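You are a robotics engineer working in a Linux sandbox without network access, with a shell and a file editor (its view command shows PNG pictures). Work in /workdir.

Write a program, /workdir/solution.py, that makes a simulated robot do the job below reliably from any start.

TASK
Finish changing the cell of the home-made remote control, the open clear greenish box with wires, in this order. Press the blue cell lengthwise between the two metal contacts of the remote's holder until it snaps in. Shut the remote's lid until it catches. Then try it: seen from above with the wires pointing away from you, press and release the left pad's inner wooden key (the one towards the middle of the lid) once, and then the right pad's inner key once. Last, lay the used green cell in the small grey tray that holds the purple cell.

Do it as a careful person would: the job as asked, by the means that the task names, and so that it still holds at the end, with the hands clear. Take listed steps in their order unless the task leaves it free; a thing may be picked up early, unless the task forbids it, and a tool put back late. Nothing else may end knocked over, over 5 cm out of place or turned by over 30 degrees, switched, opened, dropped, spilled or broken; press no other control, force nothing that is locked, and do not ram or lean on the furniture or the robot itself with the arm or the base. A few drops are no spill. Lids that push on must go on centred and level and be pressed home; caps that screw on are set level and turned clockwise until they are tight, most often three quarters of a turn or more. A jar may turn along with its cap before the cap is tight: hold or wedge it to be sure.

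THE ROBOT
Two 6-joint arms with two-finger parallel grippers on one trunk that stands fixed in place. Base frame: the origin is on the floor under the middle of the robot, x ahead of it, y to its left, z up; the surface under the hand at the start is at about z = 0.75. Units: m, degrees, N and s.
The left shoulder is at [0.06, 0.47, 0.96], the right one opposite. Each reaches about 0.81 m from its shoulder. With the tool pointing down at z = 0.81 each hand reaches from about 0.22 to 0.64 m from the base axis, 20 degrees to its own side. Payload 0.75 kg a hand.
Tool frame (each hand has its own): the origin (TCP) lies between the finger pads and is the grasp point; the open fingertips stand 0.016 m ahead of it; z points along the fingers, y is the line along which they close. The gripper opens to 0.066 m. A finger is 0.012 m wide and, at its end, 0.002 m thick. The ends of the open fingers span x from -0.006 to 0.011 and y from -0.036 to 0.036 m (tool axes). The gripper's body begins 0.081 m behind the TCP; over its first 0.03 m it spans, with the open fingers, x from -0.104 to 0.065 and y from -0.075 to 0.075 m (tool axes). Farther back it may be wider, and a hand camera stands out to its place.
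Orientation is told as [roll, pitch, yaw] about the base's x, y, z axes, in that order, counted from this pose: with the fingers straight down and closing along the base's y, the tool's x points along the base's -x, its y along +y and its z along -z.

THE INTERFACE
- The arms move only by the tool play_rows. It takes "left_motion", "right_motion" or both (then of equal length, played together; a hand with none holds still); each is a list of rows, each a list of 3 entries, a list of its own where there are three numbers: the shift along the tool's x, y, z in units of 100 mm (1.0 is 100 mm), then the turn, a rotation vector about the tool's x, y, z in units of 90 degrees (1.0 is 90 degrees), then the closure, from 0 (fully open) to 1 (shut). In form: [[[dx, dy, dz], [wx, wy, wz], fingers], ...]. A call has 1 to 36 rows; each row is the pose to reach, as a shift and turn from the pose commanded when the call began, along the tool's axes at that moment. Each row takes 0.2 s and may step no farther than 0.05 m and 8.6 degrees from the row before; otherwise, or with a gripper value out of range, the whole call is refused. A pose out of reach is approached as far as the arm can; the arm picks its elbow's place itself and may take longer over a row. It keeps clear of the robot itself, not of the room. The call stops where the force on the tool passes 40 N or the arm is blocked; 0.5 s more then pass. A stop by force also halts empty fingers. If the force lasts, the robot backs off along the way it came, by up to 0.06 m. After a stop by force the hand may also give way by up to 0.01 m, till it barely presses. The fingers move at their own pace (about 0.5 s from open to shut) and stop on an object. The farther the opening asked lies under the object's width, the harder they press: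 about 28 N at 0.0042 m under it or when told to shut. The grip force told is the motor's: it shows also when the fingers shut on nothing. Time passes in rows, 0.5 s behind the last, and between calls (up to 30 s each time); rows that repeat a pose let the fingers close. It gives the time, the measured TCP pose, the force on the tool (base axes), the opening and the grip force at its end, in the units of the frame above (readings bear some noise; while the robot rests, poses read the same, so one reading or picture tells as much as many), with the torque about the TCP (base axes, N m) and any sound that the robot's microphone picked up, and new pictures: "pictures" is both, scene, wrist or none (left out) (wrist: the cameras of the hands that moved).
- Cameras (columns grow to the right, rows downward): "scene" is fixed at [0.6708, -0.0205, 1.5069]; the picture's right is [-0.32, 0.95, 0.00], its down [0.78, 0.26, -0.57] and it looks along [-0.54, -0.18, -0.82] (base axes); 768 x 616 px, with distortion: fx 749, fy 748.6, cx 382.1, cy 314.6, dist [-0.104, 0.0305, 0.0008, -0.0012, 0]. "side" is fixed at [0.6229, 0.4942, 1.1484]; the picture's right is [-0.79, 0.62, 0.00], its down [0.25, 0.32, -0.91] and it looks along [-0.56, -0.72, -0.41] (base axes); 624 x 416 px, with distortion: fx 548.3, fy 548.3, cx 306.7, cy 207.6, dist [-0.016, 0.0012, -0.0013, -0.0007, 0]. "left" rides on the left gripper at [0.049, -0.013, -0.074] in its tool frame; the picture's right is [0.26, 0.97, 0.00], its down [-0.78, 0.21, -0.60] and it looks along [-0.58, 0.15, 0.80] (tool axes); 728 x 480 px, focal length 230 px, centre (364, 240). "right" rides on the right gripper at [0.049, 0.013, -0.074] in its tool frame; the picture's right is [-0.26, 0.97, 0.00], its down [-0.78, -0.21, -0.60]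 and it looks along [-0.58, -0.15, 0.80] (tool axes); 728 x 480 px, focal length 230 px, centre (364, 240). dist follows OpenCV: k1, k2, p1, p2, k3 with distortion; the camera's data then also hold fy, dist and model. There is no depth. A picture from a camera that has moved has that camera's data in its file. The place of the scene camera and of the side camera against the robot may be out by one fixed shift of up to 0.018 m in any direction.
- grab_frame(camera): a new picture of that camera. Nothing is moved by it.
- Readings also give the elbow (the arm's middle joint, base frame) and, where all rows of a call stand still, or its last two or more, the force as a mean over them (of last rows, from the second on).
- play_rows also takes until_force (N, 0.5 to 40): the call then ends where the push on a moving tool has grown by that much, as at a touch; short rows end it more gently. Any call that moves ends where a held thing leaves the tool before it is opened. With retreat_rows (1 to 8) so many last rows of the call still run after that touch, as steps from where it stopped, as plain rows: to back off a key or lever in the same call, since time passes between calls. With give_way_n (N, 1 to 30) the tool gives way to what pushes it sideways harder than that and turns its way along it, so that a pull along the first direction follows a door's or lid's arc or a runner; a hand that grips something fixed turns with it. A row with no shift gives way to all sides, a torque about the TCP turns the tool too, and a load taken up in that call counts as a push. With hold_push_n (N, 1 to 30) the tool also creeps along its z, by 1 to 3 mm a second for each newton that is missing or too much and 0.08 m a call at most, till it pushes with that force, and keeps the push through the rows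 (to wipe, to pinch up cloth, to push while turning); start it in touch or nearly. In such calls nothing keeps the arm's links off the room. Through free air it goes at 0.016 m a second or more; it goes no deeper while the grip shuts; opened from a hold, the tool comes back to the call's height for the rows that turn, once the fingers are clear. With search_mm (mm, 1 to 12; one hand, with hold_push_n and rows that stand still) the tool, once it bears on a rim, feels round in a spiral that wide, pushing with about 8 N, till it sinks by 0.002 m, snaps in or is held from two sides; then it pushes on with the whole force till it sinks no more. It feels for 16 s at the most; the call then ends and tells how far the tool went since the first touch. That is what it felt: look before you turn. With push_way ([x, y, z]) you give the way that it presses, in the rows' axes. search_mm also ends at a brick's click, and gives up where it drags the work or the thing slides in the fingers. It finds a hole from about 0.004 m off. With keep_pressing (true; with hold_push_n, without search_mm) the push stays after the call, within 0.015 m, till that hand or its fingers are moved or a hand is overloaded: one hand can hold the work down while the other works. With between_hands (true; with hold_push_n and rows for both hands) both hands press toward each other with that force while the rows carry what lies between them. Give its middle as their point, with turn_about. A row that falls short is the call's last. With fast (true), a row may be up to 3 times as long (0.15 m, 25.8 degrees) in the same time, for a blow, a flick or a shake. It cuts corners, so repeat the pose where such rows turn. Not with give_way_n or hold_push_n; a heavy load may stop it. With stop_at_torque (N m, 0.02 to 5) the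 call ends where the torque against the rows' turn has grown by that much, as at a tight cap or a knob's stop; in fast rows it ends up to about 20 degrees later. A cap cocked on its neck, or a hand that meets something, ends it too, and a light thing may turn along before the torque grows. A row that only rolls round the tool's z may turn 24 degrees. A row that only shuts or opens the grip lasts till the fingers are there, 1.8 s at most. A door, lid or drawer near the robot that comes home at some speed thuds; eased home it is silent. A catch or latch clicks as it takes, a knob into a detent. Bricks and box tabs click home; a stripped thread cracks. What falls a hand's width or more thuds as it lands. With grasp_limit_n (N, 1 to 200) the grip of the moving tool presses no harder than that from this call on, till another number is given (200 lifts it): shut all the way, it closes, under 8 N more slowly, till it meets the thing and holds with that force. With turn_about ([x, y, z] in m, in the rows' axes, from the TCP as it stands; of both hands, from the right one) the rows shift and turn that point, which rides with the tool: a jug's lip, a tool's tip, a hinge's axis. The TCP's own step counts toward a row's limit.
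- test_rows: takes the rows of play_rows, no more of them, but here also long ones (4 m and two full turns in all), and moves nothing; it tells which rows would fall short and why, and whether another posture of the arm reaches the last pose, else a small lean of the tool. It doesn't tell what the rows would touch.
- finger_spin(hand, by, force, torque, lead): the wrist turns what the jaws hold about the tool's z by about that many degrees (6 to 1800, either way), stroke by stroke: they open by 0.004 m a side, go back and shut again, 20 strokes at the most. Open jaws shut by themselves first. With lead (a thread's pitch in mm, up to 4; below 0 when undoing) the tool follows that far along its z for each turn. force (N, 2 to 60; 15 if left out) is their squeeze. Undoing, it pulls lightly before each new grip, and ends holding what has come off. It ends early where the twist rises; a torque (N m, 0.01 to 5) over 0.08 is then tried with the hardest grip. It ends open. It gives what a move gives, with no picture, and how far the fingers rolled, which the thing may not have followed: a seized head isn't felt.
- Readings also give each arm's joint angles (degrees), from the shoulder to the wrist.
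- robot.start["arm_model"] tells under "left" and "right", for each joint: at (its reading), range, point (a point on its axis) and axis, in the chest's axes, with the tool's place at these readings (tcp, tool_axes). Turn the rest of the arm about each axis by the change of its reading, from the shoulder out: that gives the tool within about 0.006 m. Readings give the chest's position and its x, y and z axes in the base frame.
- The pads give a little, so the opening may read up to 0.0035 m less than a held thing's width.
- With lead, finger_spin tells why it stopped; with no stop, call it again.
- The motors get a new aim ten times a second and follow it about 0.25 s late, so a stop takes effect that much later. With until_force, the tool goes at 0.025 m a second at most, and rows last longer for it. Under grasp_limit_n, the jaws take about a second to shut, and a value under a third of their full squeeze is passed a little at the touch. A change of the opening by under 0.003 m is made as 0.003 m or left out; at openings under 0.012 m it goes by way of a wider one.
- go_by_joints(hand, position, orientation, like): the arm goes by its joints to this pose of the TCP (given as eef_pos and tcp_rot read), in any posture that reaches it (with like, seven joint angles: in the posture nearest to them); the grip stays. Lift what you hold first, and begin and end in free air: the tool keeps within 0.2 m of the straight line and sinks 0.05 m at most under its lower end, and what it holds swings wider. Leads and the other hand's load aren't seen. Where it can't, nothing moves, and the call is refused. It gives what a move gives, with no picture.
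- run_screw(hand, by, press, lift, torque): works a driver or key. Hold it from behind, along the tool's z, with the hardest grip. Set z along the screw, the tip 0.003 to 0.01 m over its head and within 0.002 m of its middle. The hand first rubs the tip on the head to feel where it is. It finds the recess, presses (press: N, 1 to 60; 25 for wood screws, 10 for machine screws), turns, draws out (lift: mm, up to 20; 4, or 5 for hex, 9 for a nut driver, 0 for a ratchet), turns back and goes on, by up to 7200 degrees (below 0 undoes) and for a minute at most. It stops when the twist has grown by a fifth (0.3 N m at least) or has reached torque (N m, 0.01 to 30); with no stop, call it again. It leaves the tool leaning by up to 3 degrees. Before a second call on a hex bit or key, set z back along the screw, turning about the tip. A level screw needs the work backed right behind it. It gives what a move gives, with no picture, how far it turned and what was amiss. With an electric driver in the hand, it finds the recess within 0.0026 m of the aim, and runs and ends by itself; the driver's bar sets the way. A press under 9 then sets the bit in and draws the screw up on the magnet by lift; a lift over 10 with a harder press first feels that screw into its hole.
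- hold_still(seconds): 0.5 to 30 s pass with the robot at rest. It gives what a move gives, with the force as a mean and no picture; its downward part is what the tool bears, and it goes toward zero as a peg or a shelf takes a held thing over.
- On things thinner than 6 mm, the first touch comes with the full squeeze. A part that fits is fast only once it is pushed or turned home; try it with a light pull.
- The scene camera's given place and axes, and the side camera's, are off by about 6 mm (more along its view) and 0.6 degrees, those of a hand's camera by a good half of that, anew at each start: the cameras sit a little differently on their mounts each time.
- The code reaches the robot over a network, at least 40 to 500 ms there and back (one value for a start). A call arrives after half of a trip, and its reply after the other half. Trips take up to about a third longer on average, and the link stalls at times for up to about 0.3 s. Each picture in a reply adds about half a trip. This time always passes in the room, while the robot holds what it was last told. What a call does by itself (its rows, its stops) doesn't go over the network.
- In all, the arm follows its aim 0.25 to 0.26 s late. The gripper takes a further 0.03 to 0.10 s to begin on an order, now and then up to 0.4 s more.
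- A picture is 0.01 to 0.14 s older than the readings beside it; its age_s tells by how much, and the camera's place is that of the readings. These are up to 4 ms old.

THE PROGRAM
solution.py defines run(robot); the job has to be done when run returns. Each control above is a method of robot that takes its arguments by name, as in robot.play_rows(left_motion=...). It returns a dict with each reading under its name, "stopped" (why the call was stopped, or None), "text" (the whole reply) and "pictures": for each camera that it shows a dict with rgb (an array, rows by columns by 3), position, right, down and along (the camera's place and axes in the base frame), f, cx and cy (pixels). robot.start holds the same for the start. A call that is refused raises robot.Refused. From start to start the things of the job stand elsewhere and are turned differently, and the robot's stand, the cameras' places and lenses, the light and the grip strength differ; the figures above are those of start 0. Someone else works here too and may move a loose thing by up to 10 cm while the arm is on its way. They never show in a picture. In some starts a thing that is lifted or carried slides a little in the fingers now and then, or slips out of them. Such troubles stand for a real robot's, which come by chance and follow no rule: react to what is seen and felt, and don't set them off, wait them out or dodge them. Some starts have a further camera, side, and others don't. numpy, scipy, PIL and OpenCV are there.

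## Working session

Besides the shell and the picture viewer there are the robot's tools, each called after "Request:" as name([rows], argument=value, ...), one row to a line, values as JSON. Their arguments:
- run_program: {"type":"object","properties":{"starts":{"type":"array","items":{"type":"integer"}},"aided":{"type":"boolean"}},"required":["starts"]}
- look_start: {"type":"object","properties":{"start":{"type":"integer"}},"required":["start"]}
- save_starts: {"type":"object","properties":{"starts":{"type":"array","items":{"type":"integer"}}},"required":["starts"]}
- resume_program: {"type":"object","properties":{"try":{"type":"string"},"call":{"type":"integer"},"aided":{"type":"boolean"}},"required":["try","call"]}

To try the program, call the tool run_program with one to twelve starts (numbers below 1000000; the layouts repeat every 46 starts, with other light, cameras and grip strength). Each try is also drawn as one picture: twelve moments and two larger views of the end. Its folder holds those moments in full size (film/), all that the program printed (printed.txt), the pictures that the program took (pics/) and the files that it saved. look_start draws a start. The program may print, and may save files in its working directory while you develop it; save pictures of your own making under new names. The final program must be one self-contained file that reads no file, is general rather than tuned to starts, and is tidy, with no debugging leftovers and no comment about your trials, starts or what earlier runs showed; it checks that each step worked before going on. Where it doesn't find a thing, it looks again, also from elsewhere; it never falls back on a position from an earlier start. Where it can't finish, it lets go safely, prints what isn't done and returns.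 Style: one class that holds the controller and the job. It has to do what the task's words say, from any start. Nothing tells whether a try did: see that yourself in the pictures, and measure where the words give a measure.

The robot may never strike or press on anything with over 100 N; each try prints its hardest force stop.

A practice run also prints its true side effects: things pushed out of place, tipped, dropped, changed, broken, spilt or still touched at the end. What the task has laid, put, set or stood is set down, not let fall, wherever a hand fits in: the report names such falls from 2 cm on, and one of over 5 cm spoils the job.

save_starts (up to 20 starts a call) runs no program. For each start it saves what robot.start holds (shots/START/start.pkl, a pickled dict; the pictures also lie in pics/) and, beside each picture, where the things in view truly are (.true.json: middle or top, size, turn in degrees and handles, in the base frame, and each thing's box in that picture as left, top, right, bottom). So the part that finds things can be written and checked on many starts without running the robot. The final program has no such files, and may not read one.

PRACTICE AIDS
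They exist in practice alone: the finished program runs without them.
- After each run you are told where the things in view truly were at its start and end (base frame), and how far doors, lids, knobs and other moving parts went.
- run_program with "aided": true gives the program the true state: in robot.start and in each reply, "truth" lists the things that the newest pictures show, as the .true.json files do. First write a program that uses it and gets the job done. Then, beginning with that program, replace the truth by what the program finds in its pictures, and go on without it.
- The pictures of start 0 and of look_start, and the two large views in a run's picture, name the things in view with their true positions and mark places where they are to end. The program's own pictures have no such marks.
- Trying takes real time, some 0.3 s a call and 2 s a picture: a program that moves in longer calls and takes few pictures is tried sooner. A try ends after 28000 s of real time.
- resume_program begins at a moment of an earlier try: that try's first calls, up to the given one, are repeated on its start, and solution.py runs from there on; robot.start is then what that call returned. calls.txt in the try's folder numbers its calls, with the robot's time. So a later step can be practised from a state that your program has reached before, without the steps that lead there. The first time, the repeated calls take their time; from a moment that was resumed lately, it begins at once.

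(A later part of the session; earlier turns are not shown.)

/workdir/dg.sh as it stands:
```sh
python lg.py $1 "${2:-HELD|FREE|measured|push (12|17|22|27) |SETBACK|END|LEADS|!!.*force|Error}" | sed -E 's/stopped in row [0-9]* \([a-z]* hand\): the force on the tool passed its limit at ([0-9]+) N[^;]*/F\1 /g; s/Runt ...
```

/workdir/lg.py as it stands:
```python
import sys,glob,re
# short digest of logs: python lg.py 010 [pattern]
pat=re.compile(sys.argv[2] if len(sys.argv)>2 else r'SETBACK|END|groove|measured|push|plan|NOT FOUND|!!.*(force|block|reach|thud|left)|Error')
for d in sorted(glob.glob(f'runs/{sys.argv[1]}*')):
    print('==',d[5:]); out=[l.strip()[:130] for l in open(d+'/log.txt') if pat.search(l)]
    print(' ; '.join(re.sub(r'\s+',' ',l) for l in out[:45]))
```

Request:
run_program(starts=[22,23,28,29,9,32,33,34,35,37], aided=true)

```text
start 22: the program ran to its end; ended at 428 s after 301 calls; force stops 0; side effects: none; picture: runs/025_start22/film.png
truly, at the start (base frame, m): remote control middle [0.399, 0.014, 0.779], turned 56.0 degrees; remote control lid middle [0.456, -0.025, 0.773], turned to 122.2 degrees (shut 0.0, open 125.0); left pad inner key middle [0.453, -0.044, 0.771], slid to -0.0 (shut 0.0, open 0.002); right pad inner key middle [0.477, -0.011, 0.773], slid to -0.0 (shut 0.0, open 0.002); lithium cell middle [0.303, 0.083, 0.757], turned -96.0 degrees; cell tray top [0.39, 0.15, 0.753], turned -90.0 degrees; lithium cell middle [0.414, 0.15, 0.761], turned -89.0 degrees; cell tray middle [0.39, 0.15, 0.757], turned -90.0 degrees; craft stick middle [0.49, 0.235, 0.751], turned -87.0 degrees; blue and red wire middle [0.425, 0.036, 0.765]; green and black wire middle [0.421, 0.036, 0.764]; craft stick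 middle [0.497, 0.262, 0.751], turned -80.0 degrees; near small motor flag middle [0.402, 0.03, 0.758], turned to -5.7 degrees (shut 0.0, open 360.0); near small motor middle [0.401, 0.025, 0.758], turned -9.0 degrees; craft stick middle [0.504, 0.289, 0.751], turned -87.0 degrees; craft stick offcut middle [0.425, 0.352, 0.751], turned 10.0 degrees
truly, at the end (base frame, m): remote control middle [0.399, 0.01, 0.771], turned 47.0 degrees; remote control lid middle [0.401, 0.006, 0.783], turned to 2.4 degrees (shut 0.0, open 125.0); left pad inner key middle [0.386, -0.004, 0.788], slid to -0.0 (shut 0.0, open 0.002); right pad inner key middle [0.412, 0.027, 0.791], slid to -0.0 (shut 0.0, open 0.002); lithium cell middle [0.386, 0.152, 0.761], turned -90.0 degrees; cell tray top [0.39, 0.15, 0.753], turned -90.0 degrees; spare motor middle [0.44, -0.46, 0.758], turned -110.0 degrees; craft stick offcut middle [0.425, 0.352, 0.751], turned 10.0 degrees; spare motor middle [0.435, -0.36, 0.758], turned -30.0 degrees; spare motor shaft middle [0.444, -0.344, 0.758], turned to -0.0 degrees (shut 0.0, open 360.0); wire snippet middle [0.46, -0.329, 0.751], turned -70.0 degrees; solder coil middle [0.49, -0.39, 0.754], turned -90.0 degrees; cardboard plate middle [0.5, 0.44, 0.751], turned -86.0 degrees; craft stick middle [0.49, 0.316, 0.751], turned -82.0 degrees; craft stick middle [0.504, 0.289, 0.751], turned -87.0 degrees; pliers middle [0.455, -0.632, 0.756], turned -78.0 degrees
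truly, parts that move: remote control lid turns from 0 (shut) to 125 (open) degrees: 122.2 at the start, 2.4 to 125 on the way, 2.4 at the end; left pad inner key slides from 0 (shut) to 2 (open) mm: -0 at the start, -0 to -0 on the way, -0 at the end; right pad inner key slides from 0 (shut) to 2 (open) mm: -0 at the start, -0 to -0 on the way, -0 at the end; near small motor flag turns from 0 (shut) to 360 (open) degrees: -5.7 at the start, -5.7 to -1.9 on the way, -1.9 at the end; left pad outer key slides from 0 (shut) to 2 (open) mm: -0 at the start, -0 to -0 on the way, -0 at the end; left pad forward key slides from 0 (shut) to 2 (open) mm: -0 at the start, -0 to -0 on the way, -0 at the end; left pad reverse key slides from 0 (shut) to 2 (open) mm: -0 at the start, -0 to -0 on the way, -0 at the end; right pad forward key slides from 0 (shut) to 2 (open) mm: -0 at the start, -0 to -0 on the way, -0 at the end
Setback: the lid did not catch.
The job is done.

start 23: the program ran to its end; ended at 256 s after 199 calls; force stops 0; side effects: none; picture: runs/025_start23/film.png
truly, at the start (base frame, m): remote control middle [0.521, 0.067, 0.76], turned -168.0 degrees; remote control lid middle [0.509, 0.127, 0.792], turned to 120.2 degrees (shut 0.0, open 125.0); left pad inner key middle [0.525, 0.138, 0.795], slid to -0.0 (shut 0.0, open 0.002); right pad inner key middle [0.485, 0.131, 0.797], slid to -0.0 (shut 0.0, open 0.002); lithium cell middle [0.256, 0.063, 0.757], turned 0.0 degrees; cell tray top [0.34, 0.1, 0.753], turned -90.0 degrees; lithium cell middle [0.3, -0.17, 0.757], turned -90.0 degrees; near gear motor middle [0.441, 0.003, 0.755], turned 32.0 degrees; near gear motor flag middle [0.43, 0.022, 0.755], turned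 to 0.0 degrees (shut 0.0, open 360.0); near small motor middle [0.46, 0.011, 0.758], turned 14.0 degrees; near small motor flag middle [0.459, 0.016, 0.758], turned to -0.0 degrees (shut 0.0, open 360.0); blue and red wire middle [0.499, -0.084, 0.753]; green and black wire middle [0.5, -0.084, 0.753]; green and black wire middle [0.51, -0.047, 0.754]; blue and red wire middle [0.51, -0.049, 0.753]; far gear motor middle [0.51, -0.039, 0.755], turned 2.0 degrees
truly, at the end (base frame, m): remote control middle [0.519, 0.068, 0.76], turned -169.0 degrees; remote control lid middle [0.519, 0.07, 0.77], turned to -0.0 degrees (shut 0.0, open 125.0); left pad inner key middle [0.538, 0.067, 0.775], slid to -0.0 (shut 0.0, open 0.002); right pad inner key middle [0.499, 0.057, 0.775], slid to -0.0 (shut 0.0, open 0.002); lithium cell middle [0.34, 0.103, 0.761], turned 90.0 degrees; cell tray top [0.34, 0.099, 0.753], turned -90.0 degrees; spare motor middle [0.385, -0.41, 0.758], turned -30.0 degrees; craft stick offcut middle [0.375, 0.5, 0.751], turned -18.0 degrees; spare motor middle [0.39, -0.51, 0.758], turned -110.0 degrees; craft stick offcut middle [0.375, 0.302, 0.751], turned 10.0 degrees; solder coil middle [0.44, -0.44, 0.754], turned -90.0 degrees; cardboard plate middle [0.45, 0.39, 0.751], turned -86.0 degrees; craft stick middle [0.44, 0.266, 0.751], turned -82.0 degrees; cardboard plate middle [0.45, 0.57, 0.751], turned -97.0 degrees; brass tip cleaner middle [0.525, -0.415, 0.761], turned -90.0 degrees; craft stick offcut middle [0.525, 0.485, 0.751], turned -75.0 degrees
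truly, parts that move: remote control lid turns from 0 (shut) to 125 (open) degrees: 120.2 at the start, -0 to 121.1 on the way, -0 at the end; left pad inner key slides from 0 (shut) to 2 (open) mm: -0 at the start, -0 to -0 on the way, -0 at the end; right pad inner key slides from 0 (shut) to 2 (open) mm: -0 at the start, -0 to -0 on the way, -0 at the end; near gear motor flag turns from 0 (shut) to 360 (open) degrees: 0 at the start, 0 to 0 on the way, 0 at the end; near small motor flag turns from 0 (shut) to 360 (open) degrees: -0 at the start, -0 to 53606 on the way, 53606 at the end; right pad forward key slides from 0 (shut) to 2 (open) mm: -0 at the start, -0 to -0 on the way, -0 at the end; right pad outer key slides from 0 (shut) to 2 (open) mm: -0 at the start, -0 to -0 on the way, -0 at the end; right pad reverse key slides from 0 (shut) to 2 (open) mm: -0 at the start, -0 to -0 on the way, -0 at the end
The job is done.

start 28: the program ran to its end; ended at 265 s after 220 calls; force stops 0; side effects: none; picture: runs/025_start28/film.png
truly, at the start (base frame, m): remote control middle [0.599, 0.108, 0.76], turned -125.0 degrees; remote control lid middle [0.549, 0.144, 0.792], turned to 120.2 degrees (shut 0.0, open 125.0); left pad inner key middle [0.553, 0.163, 0.795], slid to -0.0 (shut 0.0, open 0.002); right pad inner key middle [0.529, 0.13, 0.797], slid to -0.0 (shut 0.0, open 0.002); lithium cell middle [0.343, 0.08, 0.757], turned -52.0 degrees; cell tray top [0.44, 0.15, 0.753], turned -90.0 degrees; lithium cell middle [0.4, -0.12, 0.757], turned -90.0 degrees; craft stick offcut middle [0.475, 0.352, 0.751], turned 10.0 degrees; left pad forward key middle [0.555, 0.178, 0.808], slid to -0.0 (shut 0.0, open 0.002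); craft stick middle [0.54, 0.316, 0.751], turned -82.0 degrees; craft stick middle [0.547, 0.262, 0.751], turned -80.0 degrees; craft stick middle [0.554, 0.289, 0.751], turned -87.0 degrees; left pad outer key middle [0.568, 0.186, 0.797], slid to -0.0 (shut 0.0, open 0.002); craft stick middle [0.54, 0.235, 0.751], turned -87.0 degrees; right pad forward key middle [0.516, 0.123, 0.809], slid to -0.0 (shut 0.0, open 0.002); lithium cell middle [0.464, 0.15, 0.761], turned -89.0 degrees
truly, at the end (base frame, m): remote control middle [0.586, 0.107, 0.76], turned -125.0 degrees; remote control lid middle [0.586, 0.109, 0.77], turned to -0.0 degrees (shut 0.0, open 125.0); left pad inner key middle [0.601, 0.119, 0.775], slid to -0.0 (shut 0.0, open 0.002); right pad inner key middle [0.579, 0.085, 0.775], slid to -0.0 (shut 0.0, open 0.002); lithium cell middle [0.438, 0.153, 0.761], turned -91.0 degrees; cell tray top [0.439, 0.15, 0.753], turned -90.0 degrees; craft stick offcut middle [0.475, 0.352, 0.751], turned 10.0 degrees; spare motor middle [0.49, -0.46, 0.758], turned -110.0 degrees; spare motor middle [0.485, -0.36, 0.758], turned -30.0 degrees; craft stick offcut middle [0.475, 0.55, 0.751], turned -18.0 degrees; solder coil middle [0.54, -0.39, 0.754], turned -90.0 degrees; cardboard plate middle [0.55, 0.44, 0.751], turned -86.0 degrees; craft stick middle [0.54, 0.316, 0.751], turned -82.0 degrees; pliers middle [0.504, -0.632, 0.756], turned -78.0 degrees; craft stick middle [0.554, 0.289, 0.751], turned -87.0 degrees; craft stick middle [0.547, 0.262, 0.751], turned -80.0 degrees
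truly, parts that move: remote control lid turns from 0 (shut) to 125 (open) degrees: 120.2 at the start, -0 to 124.4 on the way, -0 at the end; left pad inner key slides from 0 (shut) to 2 (open) mm: -0 at the start, -0 to -0 on the way, -0 at the end; right pad inner key slides from 0 (shut) to 2 (open) mm: -0 at the start, -0 to -0 on the way, -0 at the end; left pad forward key slides from 0 (shut) to 2 (open) mm: -0 at the start, -0 to -0 on the way, -0 at the end; left pad outer key slides from 0 (shut) to 2 (open) mm: -0 at the start, -0 to -0 on the way, -0 at the end; right pad forward key slides from 0 (shut) to 2 (open) mm: -0 at the start, -0 to -0 on the way, -0 at the end; right pad outer key slides from 0 (shut) to 2 (open) mm: -0 at the start, -0 to -0 on the way, -0 at the end; right pad reverse key slides from 0 (shut) to 2 (open) mm: -0 at the start, -0 to -0 on the way, -0 at the end
The job is done.

start 29: the program ran to its end; ended at 254 s after 194 calls; force stops 0; side effects: none; picture: runs/025_start29/film.png
truly, at the start (base frame, m): remote control middle [0.57, 0.032, 0.76], turned -38.0 degrees; remote control lid middle [0.532, -0.016, 0.792], turned to 120.2 degrees (shut 0.0, open 125.0); left pad inner key middle [0.513, -0.011, 0.795], slid to -0.0 (shut 0.0, open 0.002); right pad inner key middle [0.545, -0.037, 0.797], slid to -0.0 (shut 0.0, open 0.002); lithium cell middle [0.303, 0.083, 0.757], turned 120.0 degrees; cell tray top [0.39, 0.1, 0.753], turned -90.0 degrees; lithium cell middle [0.414, 0.1, 0.761], turned -89.0 degrees; cell tray middle [0.39, 0.1, 0.757], turned -90.0 degrees; craft stick middle [0.49, 0.185, 0.751], turned -87.0 degrees; craft stick middle [0.497, 0.212, 0.751], turned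 -80.0 degrees; craft stick offcut middle [0.425, 0.302, 0.751], turned 10.0 degrees; craft stick middle [0.504, 0.239, 0.751], turned -87.0 degrees; craft stick middle [0.49, 0.266, 0.751], turned -82.0 degrees; left pad outer key middle [0.491, 0.005, 0.797], slid to -0.0 (shut 0.0, open 0.002); left pad forward key middle [0.498, -0.009, 0.808], slid to -0.0 (shut 0.0, open 0.002); left pad reverse key middle [0.506, 0.002, 0.785], slid to -0.0 (shut 0.0, open 0.002)
truly, at the end (base frame, m): remote control middle [0.559, 0.045, 0.76], turned -40.0 degrees; remote control lid middle [0.557, 0.045, 0.77], turned to -0.0 degrees (shut 0.0, open 125.0); left pad inner key middle [0.548, 0.061, 0.775], slid to -0.0 (shut 0.0, open 0.002); right pad inner key middle [0.58, 0.036, 0.775], slid to -0.0 (shut 0.0, open 0.002); lithium cell middle [0.391, 0.101, 0.761], turned 89.0 degrees; cell tray top [0.39, 0.1, 0.753], turned -90.0 degrees; spare motor middle [0.435, -0.41, 0.758], turned -30.0 degrees; craft stick offcut middle [0.425, 0.5, 0.751], turned -18.0 degrees; spare motor middle [0.44, -0.51, 0.758], turned -110.0 degrees; craft stick offcut middle [0.425, 0.302, 0.751], turned 10.0 degrees; solder coil middle [0.49, -0.44, 0.754], turned -90.0 degrees; cardboard plate middle [0.5, 0.39, 0.751], turned -86.0 degrees; craft stick middle [0.49, 0.266, 0.751], turned -82.0 degrees; cardboard plate middle [0.5, 0.57, 0.751], turned -97.0 degrees; brass tip cleaner middle [0.575, -0.415, 0.761], turned -90.0 degrees; craft stick middle [0.504, 0.239, 0.751], turned -87.0 degrees
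truly, parts that move: remote control lid turns from 0 (shut) to 125 (open) degrees: 120.2 at the start, -0 to 125 on the way, -0 at the end; left pad inner key slides from 0 (shut) to 2 (open) mm: -0 at the start, -0 to -0 on the way, -0 at the end; right pad inner key slides from 0 (shut) to 2 (open) mm: -0 at the start, -0 to -0 on the way, -0 at the end; left pad outer key slides from 0 (shut) to 2 (open) mm: -0 at the start, -0 to -0 on the way, -0 at the end; left pad forward key slides from 0 (shut) to 2 (open) mm: -0 at the start, -0 to -0 on the way, -0 at the end; left pad reverse key slides from 0 (shut) to 2 (open) mm: -0 at the start, -0 to -0 on the way, -0 at the end; test button slides from 0 (shut) to 2 (open) mm: -0 at the start, -0 to -0 on the way, -0 at the end; right pad forward key slides from 0 (shut) to 2 (open) mm: -0 at the start, -0 to -0 on the way, -0 at the end
The job is done.

start 9: the program ran to its end; ended at 352 s after 229 calls; force stops 0; side effects: none; picture: runs/025_start9/film.png
truly, at the start (base frame, m): remote control middle [0.496, 0.001, 0.76], turned 97.0 degrees; remote control lid middle [0.557, 0.007, 0.792], turned to 120.3 degrees (shut 0.0, open 125.0); left pad inner key middle [0.567, -0.01, 0.795], slid to -0.0 (shut 0.0, open 0.002); right pad inner key middle [0.562, 0.031, 0.797], slid to -0.0 (shut 0.0, open 0.002); lithium cell middle [0.27, -0.059, 0.757], turned 41.0 degrees; cell tray top [0.34, 0.05, 0.753], turned -90.0 degrees; blue and red wire middle [0.388, 0.054, 0.762]; green and black wire middle [0.39, 0.054, 0.761]; near gear motor middle [0.439, 0.085, 0.755], turned -62.0 degrees; craft stick middle [0.44, 0.135, 0.751], turned -87.0 degrees; near gear motor flag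 middle [0.459, 0.095, 0.755], turned to 0.0 degrees (shut 0.0, open 360.0); lithium cell middle [0.364, 0.05, 0.761], turned -89.0 degrees; near small motor middle [0.445, 0.065, 0.758], turned -80.0 degrees; near small motor flag middle [0.45, 0.066, 0.758], turned to -0.0 degrees (shut 0.0, open 360.0); craft stick middle [0.447, 0.162, 0.751], turned -80.0 degrees; craft stick middle [0.454, 0.189, 0.751], turned -87.0 degrees
truly, at the end (base frame, m): remote control middle [0.478, -0.006, 0.76], turned 85.0 degrees; remote control lid middle [0.479, -0.007, 0.77], turned to -0.0 degrees (shut 0.0, open 125.0); left pad inner key middle [0.471, -0.024, 0.775], slid to -0.0 (shut 0.0, open 0.002); right pad inner key middle [0.473, 0.017, 0.775], slid to -0.0 (shut 0.0, open 0.002); lithium cell middle [0.352, 0.035, 0.761], turned 90.0 degrees; cell tray top [0.351, 0.035, 0.753], turned -90.0 degrees; craft stick offcut middle [0.375, 0.45, 0.751], turned -18.0 degrees; spare motor middle [0.385, -0.46, 0.758], turned -30.0 degrees; solder coil middle [0.44, -0.49, 0.754], turned -90.0 degrees; spare motor middle [0.39, -0.56, 0.758], turned -110.0 degrees; cardboard plate middle [0.45, 0.34, 0.751], turned -86.0 degrees; cardboard plate middle [0.45, 0.52, 0.751], turned -97.0 degrees; craft stick offcut middle [0.375, 0.252, 0.751], turned 10.0 degrees; brass tip cleaner middle [0.525, -0.465, 0.761], turned -90.0 degrees; craft stick offcut middle [0.525, 0.435, 0.751], turned -75.0 degrees; craft stick middle [0.44, 0.216, 0.751], turned -82.0 degrees
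truly, parts that move: remote control lid turns from 0 (shut) to 125 (open) degrees: 120.3 at the start, -0 to 125 on the way, -0 at the end; left pad inner key slides from 0 (shut) to 2 (open) mm: -0 at the start, -0 to -0 on the way, -0 at the end; right pad inner key slides from 0 (shut) to 2 (open) mm: -0 at the start, -0 to -0 on the way, -0 at the end; near gear motor flag turns from 0 (shut) to 360 (open) degrees: 0 at the start, 0 to 0 on the way, 0 at the end; near small motor flag turns from 0 (shut) to 360 (open) degrees: -0 at the start, -0 to 46765.8 on the way, 46765.8 at the end; glue gun switch turns from -13 (shut) to 13 (open) degrees: -13 at the start, -13 to -13 on the way, -13 at the end; far gear motor flag turns from 0 (shut) to 360 (open) degrees: -0 at the start, -0 to -0 on the way, -0 at the end; far small motor flag turns from 0 (shut) to 360 (open) degrees: -6 at the start, -6 to 50592 on the way, 50592 at the end
The job is done.

start 32: the program ran to its end; ended at 246 s after 177 calls; force stops 0; side effects: none; picture: runs/025_start32/film.png
truly, at the start (base frame, m): remote control middle [0.435, -0.034, 0.76], turned -126.0 degrees; remote control lid middle [0.386, 0.003, 0.792], turned to 120.2 degrees (shut 0.0, open 125.0); left pad inner key middle [0.39, 0.021, 0.795], slid to -0.0 (shut 0.0, open 0.002); right pad inner key middle [0.366, -0.011, 0.797], slid to -0.0 (shut 0.0, open 0.002); lithium cell middle [0.29, 0.106, 0.757], turned -118.0 degrees; cell tray top [0.39, 0.15, 0.753], turned -90.0 degrees; near gear motor flag middle [0.398, -0.128, 0.755], turned to 0.0 degrees (shut 0.0, open 360.0); lithium cell middle [0.35, -0.12, 0.757], turned -90.0 degrees; lithium cell middle [0.414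, 0.15, 0.761], turned -89.0 degrees; near gear motor middle [0.42, -0.135, 0.755], turned 75.0 degrees; left pad forward key middle [0.392, 0.036, 0.808], slid to -0.0 (shut 0.0, open 0.002); cell tray middle [0.39, 0.15, 0.757], turned -90.0 degrees; near small motor middle [0.428, -0.116, 0.758], turned 57.0 degrees; near small motor flag middle [0.424, -0.113, 0.758], turned to 0.0 degrees (shut 0.0, open 360.0); left pad outer key middle [0.406, 0.044, 0.797], slid to -0.0 (shut 0.0, open 0.002); right pad outer key middle [0.351, -0.031, 0.796], slid to -0.0 (shut 0.0, open 0.002)
truly, at the end (base frame, m): remote control middle [0.439, -0.044, 0.76], turned -125.0 degrees; remote control lid middle [0.438, -0.042, 0.77], turned to -0.0 degrees (shut 0.0, open 125.0); left pad inner key middle [0.454, -0.032, 0.775], slid to -0.0 (shut 0.0, open 0.002); right pad inner key middle [0.432, -0.066, 0.775], slid to -0.0 (shut 0.0, open 0.002); lithium cell middle [0.392, 0.194, 0.761], turned 89.0 degrees; cell tray top [0.392, 0.192, 0.753], turned -90.0 degrees; spare motor middle [0.44, -0.46, 0.758], turned -110.0 degrees; craft stick offcut middle [0.425, 0.352, 0.751], turned 10.0 degrees; spare motor middle [0.435, -0.36, 0.758], turned -30.0 degrees; craft stick offcut middle [0.425, 0.55, 0.751], turned -18.0 degrees; solder coil middle [0.49, -0.39, 0.754], turned -90.0 degrees; cardboard plate middle [0.5, 0.44, 0.751], turned -86.0 degrees; craft stick middle [0.49, 0.316, 0.751], turned -82.0 degrees; cell tray middle [0.392, 0.192, 0.757], turned -90.0 degrees; craft stick middle [0.504, 0.289, 0.751], turned -87.0 degrees; lithium cell middle [0.416, 0.192, 0.761], turned -88.0 degrees
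truly, parts that move: remote control lid turns from 0 (shut) to 125 (open) degrees: 120.2 at the start, -0 to 121.5 on the way, -0 at the end; left pad inner key slides from 0 (shut) to 2 (open) mm: -0 at the start, -0 to -0 on the way, -0 at the end; right pad inner key slides from 0 (shut) to 2 (open) mm: -0 at the start, -0 to -0 on the way, -0 at the end; near gear motor flag turns from 0 (shut) to 360 (open) degrees: 0 at the start, 0 to 0 on the way, 0 at the end; left pad forward key slides from 0 (shut) to 2 (open) mm: -0 at the start, -0 to -0 on the way, -0 at the end; near small motor flag turns from 0 (shut) to 360 (open) degrees: 0 at the start, 0 to 52417.3 on the way, 52417.3 at the end; left pad outer key slides from 0 (shut) to 2 (open) mm: -0 at the start, -0 to -0 on the way, -0 at the end; right pad outer key slides from 0 (shut) to 2 (open) mm: -0 at the start, -0 to -0 on the way, -0 at the end
The job is done.

start 33: the program ran to its end; ended at 249 s after 194 calls; force stops 0; side effects: none; picture: runs/025_start33/film.png
truly, at the start (base frame, m): remote control middle [0.502, 0.052, 0.76], turned -139.0 degrees; remote control lid middle [0.462, 0.099, 0.792], turned to 120.2 degrees (shut 0.0, open 125.0); left pad inner key middle [0.471, 0.116, 0.795], slid to -0.0 (shut 0.0, open 0.002); right pad inner key middle [0.44, 0.09, 0.797], slid to -0.0 (shut 0.0, open 0.002); lithium cell middle [0.312, 0.03, 0.757], turned 28.0 degrees; cell tray top [0.39, 0.1, 0.753], turned -90.0 degrees; right pad forward key middle [0.425, 0.087, 0.809], slid to -0.0 (shut 0.0, open 0.002); left pad forward key middle [0.476, 0.13, 0.808], slid to -0.0 (shut 0.0, open 0.002); right pad outer key middle [0.421, 0.074, 0.796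], slid to -0.0 (shut 0.0, open 0.002); left pad outer key middle [0.491, 0.135, 0.797], slid to -0.0 (shut 0.0, open 0.002); right pad reverse key middle [0.435, 0.077, 0.785], slid to -0.0 (shut 0.0, open 0.002); left pad reverse key middle [0.485, 0.12, 0.785], slid to -0.0 (shut 0.0, open 0.002); lithium cell middle [0.414, 0.1, 0.761], turned -89.0 degrees; cell tray middle [0.39, 0.1, 0.757], turned -90.0 degrees; craft stick offcut middle [0.425, 0.302, 0.751], turned 10.0 degrees; craft stick middle [0.49, 0.185, 0.751], turned -87.0 degrees
truly, at the end (base frame, m): remote control middle [0.5, 0.041, 0.76], turned -137.0 degrees; remote control lid middle [0.499, 0.042, 0.77], turned to -0.0 degrees (shut 0.0, open 125.0); left pad inner key middle [0.517, 0.049, 0.775], slid to -0.0 (shut 0.0, open 0.002); right pad inner key middle [0.488, 0.021, 0.775], slid to -0.0 (shut 0.0, open 0.002); lithium cell middle [0.392, 0.096, 0.761], turned -91.0 degrees; cell tray top [0.39, 0.1, 0.753], turned -90.0 degrees; spare motor middle [0.435, -0.41, 0.758], turned -30.0 degrees; craft stick offcut middle [0.425, 0.5, 0.751], turned -18.0 degrees; spare motor middle [0.44, -0.51, 0.758], turned -110.0 degrees; craft stick offcut middle [0.425, 0.302, 0.751], turned 10.0 degrees; solder coil middle [0.49, -0.44, 0.754], turned -90.0 degrees; cardboard plate middle [0.5, 0.39, 0.751], turned -86.0 degrees; craft stick middle [0.49, 0.266, 0.751], turned -82.0 degrees; cardboard plate middle [0.5, 0.57, 0.751], turned -97.0 degrees; brass tip cleaner middle [0.575, -0.415, 0.761], turned -90.0 degrees; craft stick middle [0.504, 0.239, 0.751], turned -87.0 degrees
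truly, parts that move: remote control lid turns from 0 (shut) to 125 (open) degrees: 120.2 at the start, -0 to 122.3 on the way, -0 at the end; left pad inner key slides from 0 (shut) to 2 (open) mm: -0 at the start, -0 to -0 on the way, -0 at the end; right pad inner key slides from 0 (shut) to 2 (open) mm: -0 at the start, -0 to -0 on the way, -0 at the end; right pad forward key slides from 0 (shut) to 2 (open) mm: -0 at the start, -0 to -0 on the way, -0 at the end; left pad forward key slides from 0 (shut) to 2 (open) mm: -0 at the start, -0 to -0 on the way, -0 at the end; right pad outer key slides from 0 (shut) to 2 (open) mm: -0 at the start, -0 to -0 on the way, -0 at the end; left pad outer key slides from 0 (shut) to 2 (open) mm: -0 at the start, -0 to -0 on the way, -0 at the end; right pad reverse key slides from 0 (shut) to 2 (open) mm: -0 at the start, -0 to -0 on the way, -0 at the end
The job is done.

start 34: the program ran to its end; ended at 252 s after 181 calls; force stops 0; side effects: none; picture: runs/025_start34/film.png
truly, at the start (base frame, m): remote control middle [0.453, -0.006, 0.761], turned -19.0 degrees; remote control lid middle [0.431, -0.065, 0.791], turned to 120.8 degrees (shut 0.0, open 125.0); left pad inner key middle [0.412, -0.067, 0.794], slid to -0.0 (shut 0.0, open 0.002); right pad inner key middle [0.45, -0.081, 0.795], slid to -0.0 (shut 0.0, open 0.002); lithium cell middle [0.292, 0.056, 0.757], turned -129.0 degrees; cell tray top [0.39, 0.1, 0.753], turned -90.0 degrees; cell tray middle [0.39, 0.1, 0.757], turned -90.0 degrees; lithium cell middle [0.414, 0.1, 0.761], turned -89.0 degrees; left pad outer key middle [0.385, -0.058, 0.795], slid to -0.0 (shut 0.0, open 0.002); left pad forward key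 middle [0.397, -0.069, 0.806], slid to -0.0 (shut 0.0, open 0.002); left pad reverse key middle [0.401, -0.056, 0.783], slid to -0.0 (shut 0.0, open 0.002); far small motor flag middle [0.492, 0.073, 0.758], turned to 0.0 degrees (shut 0.0, open 360.0); far small motor middle [0.494, 0.078, 0.758], turned 159.0 degrees; far gear motor flag middle [0.505, 0.06, 0.755], turned to -0.0 degrees (shut 0.0, open 360.0); craft stick middle [0.49, 0.185, 0.751], turned -87.0 degrees; far gear motor middle [0.515, 0.08, 0.755], turned 152.0 degrees
truly, at the end (base frame, m): remote control middle [0.447, -0.002, 0.76], turned -23.0 degrees; remote control lid middle [0.446, -0.003, 0.77], turned to -0.0 degrees (shut 0.0, open 125.0); left pad inner key middle [0.432, 0.01, 0.775], slid to -0.0 (shut 0.0, open 0.002); right pad inner key middle [0.47, -0.004, 0.775], slid to -0.0 (shut 0.0, open 0.002); lithium cell middle [0.39, 0.097, 0.761], turned 90.0 degrees; cell tray top [0.39, 0.1, 0.753], turned -90.0 degrees; spare motor middle [0.435, -0.41, 0.758], turned -30.0 degrees; craft stick offcut middle [0.425, 0.5, 0.751], turned -18.0 degrees; spare motor middle [0.44, -0.51, 0.758], turned -110.0 degrees; craft stick offcut middle [0.425, 0.302, 0.751], turned 10.0 degrees; solder coil middle [0.49, -0.44, 0.754], turned -90.0 degrees; cardboard plate middle [0.5, 0.39, 0.751], turned -86.0 degrees; craft stick middle [0.49, 0.266, 0.751], turned -82.0 degrees; cardboard plate middle [0.5, 0.57, 0.751], turned -97.0 degrees; craft stick middle [0.504, 0.239, 0.751], turned -87.0 degrees; brass tip cleaner middle [0.575, -0.415, 0.761], turned -90.0 degrees
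truly, parts that move: remote control lid turns from 0 (shut) to 125 (open) degrees: 120.8 at the start, -0 to 124.3 on the way, -0 at the end; left pad inner key slides from 0 (shut) to 2 (open) mm: -0 at the start, -0 to -0 on the way, -0 at the end; right pad inner key slides from 0 (shut) to 2 (open) mm: -0 at the start, -0 to -0 on the way, -0 at the end; left pad outer key slides from 0 (shut) to 2 (open) mm: -0 at the start, -0 to -0 on the way, -0 at the end; left pad forward key slides from 0 (shut) to 2 (open) mm: -0 at the start, -0 to -0 on the way, -0 at the end; left pad reverse key slides from 0 (shut) to 2 (open) mm: -0 at the start, -0 to -0 on the way, -0 at the end; far small motor flag turns from 0 (shut) to 360 (open) degrees: 0 at the start, 0 to 50857.5 on the way, 50857.5 at the end; far gear motor flag turns from 0 (shut) to 360 (open) degrees: -0 at the start, -0 to -0 on the way, -0 at the end
The job is done.

start 35: the program ran to its end; ended at 268 s after 191 calls; force stops 2, the hardest at 40 N; side effects: none; picture: runs/025_start35/film.png
truly, at the start (base frame, m): remote control middle [0.487, -0.105, 0.76], turned 161.0 degrees; remote control lid middle [0.509, -0.047, 0.792], turned to 120.3 degrees (shut 0.0, open 125.0); left pad inner key middle [0.528, -0.046, 0.795], slid to -0.0 (shut 0.0, open 0.002); right pad inner key middle [0.49, -0.032, 0.797], slid to -0.0 (shut 0.0, open 0.002); lithium cell middle [0.36, 0.0, 0.757], turned -55.0 degrees; cell tray top [0.44, 0.05, 0.753], turned -90.0 degrees; lithium cell middle [0.399, -0.22, 0.757], turned -90.0 degrees; far gear motor middle [0.424, -0.189, 0.755], turned -28.0 degrees; green and black wire middle [0.447, -0.24, 0.758]; far small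 motor middle [0.445, -0.188, 0.758], turned -21.0 degrees; far small motor flag middle [0.447, -0.183, 0.758], turned to 0.0 degrees (shut 0.0, open 360.0); blue and red wire middle [0.448, -0.241, 0.757]; far gear motor flag middle [0.434, -0.169, 0.755], turned to -0.0 degrees (shut 0.0, open 360.0); green and black wire middle [0.442, -0.198, 0.754]; blue and red wire middle [0.442, -0.199, 0.753]; near small motor middle [0.407, -0.121, 0.758], turned -19.0 degrees
truly, at the end (base frame, m): remote control middle [0.478, -0.111, 0.76], turned 161.0 degrees; remote control lid middle [0.48, -0.11, 0.77], turned to -0.0 degrees (shut 0.0, open 125.0); left pad inner key middle [0.494, -0.122, 0.775], slid to -0.0 (shut 0.0, open 0.002); right pad inner key middle [0.455, -0.111, 0.775], slid to -0.0 (shut 0.0, open 0.002); lithium cell middle [0.441, 0.051, 0.761], turned -90.0 degrees; cell tray top [0.44, 0.05, 0.753], turned -90.0 degrees; craft stick offcut middle [0.475, 0.45, 0.751], turned -18.0 degrees; spare motor middle [0.485, -0.46, 0.758], turned -30.0 degrees; spare motor shaft middle [0.494, -0.444, 0.758], turned to -0.0 degrees (shut 0.0, open 360.0); wire snippet middle [0.51, -0.43, 0.751], turned -70.0 degrees; green and black wire middle [0.444, -0.244, 0.758]; blue and red wire middle [0.444, -0.244, 0.757]; spare motor middle [0.49, -0.56, 0.758], turned -110.0 degrees; craft stick offcut middle [0.475, 0.252, 0.751], turned 10.0 degrees; solder coil middle [0.54, -0.49, 0.754], turned -90.0 degrees; blue and red wire middle [0.44, -0.203, 0.753]
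truly, parts that move: remote control lid turns from 0 (shut) to 125 (open) degrees: 120.3 at the start, -0 to 121.6 on the way, -0 at the end; left pad inner key slides from 0 (shut) to 2 (open) mm: -0 at the start, -0 to -0 on the way, -0 at the end; right pad inner key slides from 0 (shut) to 2 (open) mm: -0 at the start, -0 to -0 on the way, -0 at the end; far small motor flag turns from 0 (shut) to 360 (open) degrees: 0 at the start, 0 to 0 on the way, 0 at the end; far gear motor flag turns from 0 (shut) to 360 (open) degrees: -0 at the start, -0 to -0 on the way, -0 at the end; spare motor shaft turns from 0 (shut) to 360 (open) degrees: -0 at the start, -0 to -0 on the way, -0 at the end; right pad forward key slides from 0 (shut) to 2 (open) mm: -0 at the start, -0 to -0 on the way, -0 at the end; left pad forward key slides from 0 (shut) to 2 (open) mm: -0 at the start, -0 to -0 on the way, -0 at the end
Setback: the right arm was stopped (stopped in row 4 (right hand): the force on the tool passed its limit at 40 N (the readings are from after the stop); the commanded pose is now the measured one).
The job is done.

start 37: the program ran to its end; ended at 225 s after 172 calls; force stops 1, the hardest at 40 N; side effects: none; picture: runs/025_start37/film.png
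truly, at the start (base frame, m): remote control middle [0.412, 0.004, 0.76], turned -36.0 degrees; remote control lid middle [0.375, -0.045, 0.792], turned to 120.2 degrees (shut 0.0, open 125.0); left pad inner key middle [0.357, -0.041, 0.795], slid to -0.0 (shut 0.0, open 0.002); right pad inner key middle [0.389, -0.065, 0.797], slid to -0.0 (shut 0.0, open 0.002); lithium cell middle [0.303, 0.071, 0.757], turned -138.0 degrees; cell tray top [0.39, 0.15, 0.753], turned -90.0 degrees; right pad forward key middle [0.395, -0.078, 0.809], slid to -0.0 (shut 0.0, open 0.002); lithium cell middle [0.414, 0.15, 0.761], turned -89.0 degrees; right pad outer key middle [0.409, -0.08, 0.796], slid to -0.0 (shut 0.0, open 0.002); cell tray middle [0.39, 0.15, 0.757], turned -90.0 degrees; left pad forward key middle [0.342, -0.039, 0.808], slid to -0.0 (shut 0.0, open 0.002); right pad reverse key middle [0.403, -0.067, 0.785], slid to -0.0 (shut 0.0, open 0.002); lithium cell middle [0.35, -0.12, 0.757], turned -90.0 degrees; left pad outer key middle [0.334, -0.026, 0.797], slid to -0.0 (shut 0.0, open 0.002); craft stick middle [0.49, 0.235, 0.751], turned -87.0 degrees; left pad reverse key middle [0.349, -0.028, 0.785], slid to -0.0 (shut 0.0, open 0.002)
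truly, at the end (base frame, m): remote control middle [0.423, 0.007, 0.76], turned -36.0 degrees; remote control lid middle [0.421, 0.006, 0.77], turned to -0.0 degrees (shut 0.0, open 125.0); left pad inner key middle [0.411, 0.022, 0.775], slid to -0.0 (shut 0.0, open 0.002); right pad inner key middle [0.445, -0.001, 0.775], slid to -0.0 (shut 0.0, open 0.002); lithium cell middle [0.388, 0.148, 0.761], turned -90.0 degrees; cell tray top [0.391, 0.149, 0.753], turned -90.0 degrees; craft stick offcut middle [0.425, 0.352, 0.751], turned 10.0 degrees; spare motor middle [0.44, -0.46, 0.758], turned -110.0 degrees; spare motor middle [0.435, -0.36, 0.758], turned -30.0 degrees; spare motor shaft middle [0.444, -0.344, 0.758], turned to -0.0 degrees (shut 0.0, open 360.0); craft stick offcut middle [0.425, 0.55, 0.751], turned -18.0 degrees; wire snippet middle [0.46, -0.33, 0.751], turned -70.0 degrees; solder coil middle [0.49, -0.39, 0.754], turned -90.0 degrees; cardboard plate middle [0.5, 0.44, 0.751], turned -86.0 degrees; craft stick middle [0.49, 0.316, 0.751], turned -82.0 degrees; craft stick middle [0.504, 0.289, 0.751], turned -87.0 degrees
truly, parts that move: remote control lid turns from 0 (shut) to 125 (open) degrees: 120.2 at the start, -0 to 123.8 on the way, -0 at the end; left pad inner key slides from 0 (shut) to 2 (open) mm: -0 at the start, -0 to -0 on the way, -0 at the end; right pad inner key slides from 0 (shut) to 2 (open) mm: -0 at the start, -0 to -0 on the way, -0 at the end; right pad forward key slides from 0 (shut) to 2 (open) mm: -0 at the start, -0 to -0 on the way, -0 at the end; right pad outer key slides from 0 (shut) to 2 (open) mm: -0 at the start, -0 to -0 on the way, -0 at the end; left pad forward key slides from 0 (shut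) to 2 (open) mm: -0 at the start, -0 to -0 on the way, -0 at the end; right pad reverse key slides from 0 (shut) to 2 (open) mm: -0 at the start, -0 to -0 on the way, -0 at the end; left pad outer key slides from 0 (shut) to 2 (open) mm: -0 at the start, -0 to -0 on the way, -0 at the end
The job is done.
```

```bash
cd /workdir; sort -k2 -n mem.txt | tail -1; ./dg.sh 025 "measured|push (12|17|22|27) |SETBACK|END|LEADS|FREE False|!!.*(force|click)|Error|out of reach" 700
```

```text
19:17:41 1607 2377
== 025_start22
LEADS 38 [36.2 2.3] [47.3 32. ] ; LEADS 15 [ 30.6 -34. ] [47.3 32. ] ; LEADS 15 [ 30.1 -34. ] [47.3 32. ] ; LEADS 4 [28.5 32. ] [30.1 32. ] ; M0.98[-0.1 -22.6 13.9] [57.2 -1.3 3. ] ; push 12 'snap' L24 ; LEADS 16 [ 28.5 -31. ] [47.3 32. ] ; LEADS 14 [42.4 26.5] [47.3 32. ] ; LEADS 8 [41.9 28.5] [47.3 32. ] ; LEADS 16 [41.4 25. ] [47.3 32. ] ; push 22 '' L21 ; SETBACK 326.7 ('the lid did not catch') ; !! 358.2 None {'heard': 'click'} ; push 22 'click' L19 ; !! 368.2 None {'heard': 'click, click, click, click'} ; !! 377.9 None {'heard': 'click, click, click, click'} ; END 428.1 393 113
== 025_start23
M0.98[-0.7 -22.8 14.5] [57.2 -0.8 3.1] ; push 12 '' L3 ; M0.95[-0.7 -22.4 10.6] [57.3 0.4 -1.1] ; push 17 'snap' L8 ; !! 179.6 None {'heard': 'click'} ; !! 189.0 None {'heard': 'click, click, click, click'} ; !! 198.2 None {'heard': 'click, click, click, click'} ; END 255.7 201 77
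== 025_start28
M0.98[-0.8 -22.7 14.1] [57.2 -1.3 3.4] ; push 12 '' L13 ; M0.99[-0.5 -22.1 10.2] [57.2 -0.1 -2.7] ; push 17 'snap' L10 ; !! 195.0 None {'heard': 'click'} ; !! 204.7 None {'heard': 'click, click'} ; !! 213.8 None {'heard': 'click, click'} ; END 264.6 230 89
== 025_start29
M0.89[-0.9 -23. 14.5] [57.2 2.2 -0.9] ; push 12 'snap' L24 ; !! 152.2 stopped in row 5 (left hand): the held thing left the tool; the commanded pose is now the measured one {'stopped in row 5 ; !! 182.5 None {'heard': 'click'} ; !! 193.2 None {'heard': 'click, click'} ; !! 203.0 None {'heard': 'click, click'} ; END 254.3 209 76
== 025_start32
M0.97[0.1 -22.6 13.7] [57.2 0.5 -3.4] ; push 12 'snap' L4 ; !! 125.3 None {'heard': 'click'} ; !! 135.6 None {'heard': 'click, click'} ; !! 145.2 None {'heard': 'click, click'} ; LEADS 12 [-27. -11.3] [-24.5 11.3] ; END 246.0 211 70
== 025_start33
M1.0[0.2 -22.3 14.5] [57.2 -2.3 -3.1] ; push 12 'snap' L5 ; !! 156.0 None {'heard': 'click'} ; !! 166.8 None {'heard': 'click, click, click, click'} ; !! 175.9 None {'heard': 'click, click, click, click'} ; END 249.0 209 76
== 025_start34
M0.99[0.2 -22.4 14.7] [57.3 -0.3 -1.2] ; push 12 '' L11 ; M0.98[0. -22.6 11.7] [57.2 0.1 2.5] ; push 17 'snap' L4 ; !! 154.4 None {'heard': 'click'} ; !! 172.7 None {'heard': 'click, click'} ; !! 182.0 None {'heard': 'click, click'} ; END 252.4 210 72
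== 025_start35
M0.96[-0.6 -22.1 15. ] [57.1 0.3 5.1] ; push 12 'snap' L1 ; !! 125.6 F40 ; the ; !! 128.5 F40 ; the ; SETBACK 129.4 ('the right arm was stopped (stopped in row 4 (right hand): the force on the tool passed its limit at 40 ; !! 187.2 None {'heard': 'click', 'stops so far': '2, the hardest at 40 N'} ; !! 199.0 None {'heard': 'click, click, click, click', 'stops so far': '2, the hardest at 40 N'} ; !! 209.3 None {'heard': 'click, click', 'stops so far': '2, the hardest at 40 N'} ; END 268.0 224 74
== 025_start37
!! 75.2 F40 ; the  ; M1.0[0.2 -22.8 14.5] [57.2 1.1 -3.2] ; push 12 'snap' L2 ; !! 117.6 stopped in row 3 (right hand): the held thing left the tool; the commanded pose is now the measured one {'stops so far':  ; !! 147.1 None {'heard': 'click', 'stops so far': '1, the hardest at 40 N'} ; !! 156.6 None {'heard': 'click, click, click, click', 'stops so far': '1, the hardest at 40 N'} ; !! 165.8 None {'heard': 'click, click', 'stops so far': '1, the hardest at 40 N'} ; END 225.4 187 67
== 025_start9
LEADS 12 [-48.7 -34. ] [-44. 32.] ; M1.0[-0. -22.1 14. ] [57.2 2.5 -3.2] ; push 12 '' L17 ; M0.97[-0. -22.2 10. ] [57.2 1.5 3.2] ; push 17 'snap' L22 ; LEADS 7 [-48.7 17.4] [-48.7 20.4] ; !! 228.2 None {'heard': 'click'} ; !! 239.0 None {'heard': 'click, click'} ; !! 249.3 None {'heard': 'click, click'} ; LEADS 3 [-10.3 11.3] [-9.3 11.3] ; END 352.4 334 90
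```

View /workdir/runs/025_start22/film.png

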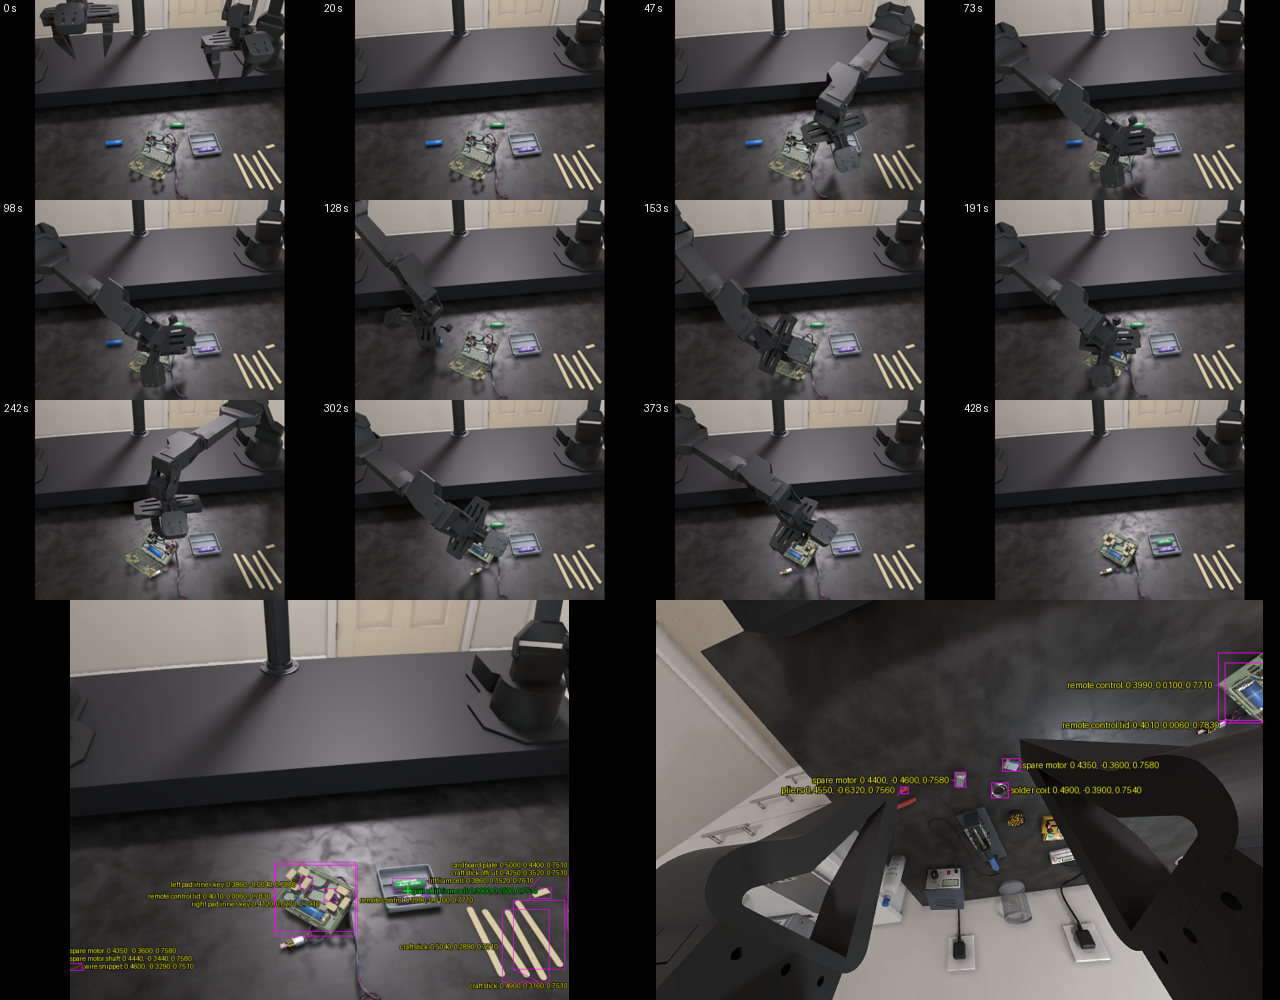

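```bash
cd /workdir; ls runs | grep -E "^00[789]"; for d in runs/007_*; do echo $d; grep -n -i -B1 -A1 "click" $d/log.txt $d/printed.txt 2>/dev/null | cut -c1-190 | head -40; done
```

```text
007_start10
007_start26
007_start8
008_start13
009_start1
009_start12
009_start26
009_start28
runs/007_start10
runs/007_start10/log.txt-94-TRUTH lid rc [0.384, -0.122, 0.76] -177.0 0 cell [ -0.2 -22.    9. ] -178.0 34 lid 2.3
runs/007_start10/log.txt:95:  !! 130.8 None {'heard': 'click'}
runs/007_start10/log.txt:96:   F 3 [-9.8, -9.9, 2.9] [ 0.8  2.8 -2. ] [-0.2  0.1  0.6 -0.1  0.1 -0. ] click 0.0
runs/007_start10/log.txt-97-TRUTH lid rc [0.384, -0.122, 0.76] -177.0 0 cell [ -0.2 -22.    9. ] -178.0 34 lid -0.0
--
runs/007_start10/log.txt-121- key 23 [20.8  7.5 25. ] [-5.7, -5.6, 6.1] None {'right pad inner': 0.0004}
runs/007_start10/log.txt:122:  !! 172.3 None {'heard': 'click, click'}
runs/007_start10/log.txt:123: key 21 [20.4  7.4 24. ] [-4.7, -6.0, 7.1] click, click {'right pad inner': 0.0015, 'far small motor ': 29575.4}
runs/007_start10/log.txt-124- key 19 [19.2  6.4 23.9] [-3.6, -4.1, 11.1] None {'right pad inner': 0.0015, 'far small motor ': 95182.3}
runs/007_start26
runs/007_start8
runs/007_start8/log.txt-87-TRUTH lid rc [0.381, -0.073, 0.76] -19.0 0 cell [ -0.1 -21.2   9. ] -20.0 33 lid 3.2
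runs/007_start8/log.txt:88:  !! 115.9 None {'heard': 'click'}
runs/007_start8/log.txt:89:   F 0 [-4.4, -7.2, 6.0] [ 1.1 -2.   0.8] [-0.1 -0.1  1.  -0.2 -0.2  0.2] click 0.0
runs/007_start8/log.txt-90-TRUTH lid rc [0.382, -0.072, 0.76] -19.0 0 cell [  0.2 -22.1   9. ] -20.0 33 lid -0.0
--
runs/007_start8/log.txt-101- key 29 [-16.9   5.3  28.2] [-3.4, -4.3, 4.3] None {'left pad inner': 0.0002}
runs/007_start8/log.txt:102:  !! 132.6 None {'heard': 'click, click'}
runs/007_start8/log.txt:103: key 27 [-16.7   5.9  26.5] [1.5, 2.5, 5.5] click, click {'left pad inner': 0.0015}
runs/007_start8/log.txt-104- key 25 [-16.6   6.2  26.4] [-0.2, -0.8, 8.8] None {'left pad inner': 0.0015}
--
runs/007_start8/log.txt-113- key 27 [20.7  5.5 26.6] [-8.7, -9.4, 4.1] None {'right pad inner': 0.0002, 'near small motor ': 316266.0}
runs/007_start8/log.txt:114:  !! 151.4 None {'heard': 'click, click'}
runs/007_start8/log.txt:115: key 25 [20.8  5.5 25.1] [-14.5, -18.4, 5.8] click, click {'right pad inner': 0.0015, 'near small motor ': 316266.0, 'far small motor ': 7045.1}
runs/007_start8/log.txt-116- key 23 [21.   6.1 25.2] [-5.9, -7.7, 7.3] None {'right pad inner': 0.0015, 'near small motor ': 316266.0, 'far small motor ': 7215.9}
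--
runs/007_start8/log.txt-118- key 19 [21.7  7.8 24.9] [-1.6, -1.6, 11.4] None {'right pad inner': 0.0015, 'near small motor ': 316266.0, 'far small motor ': 43113.8}
runs/007_start8/log.txt:119:  !! 159.7 None {'heard': 'click, click'}
runs/007_start8/log.txt-120-   move right right 159.7 err [ 0.3  0.3 -0.6] [ 0.2  0.1 -0.1] str 0.875 lag [-0.2  2.9  0.6 -0.1 -0.2 -0.2]
```

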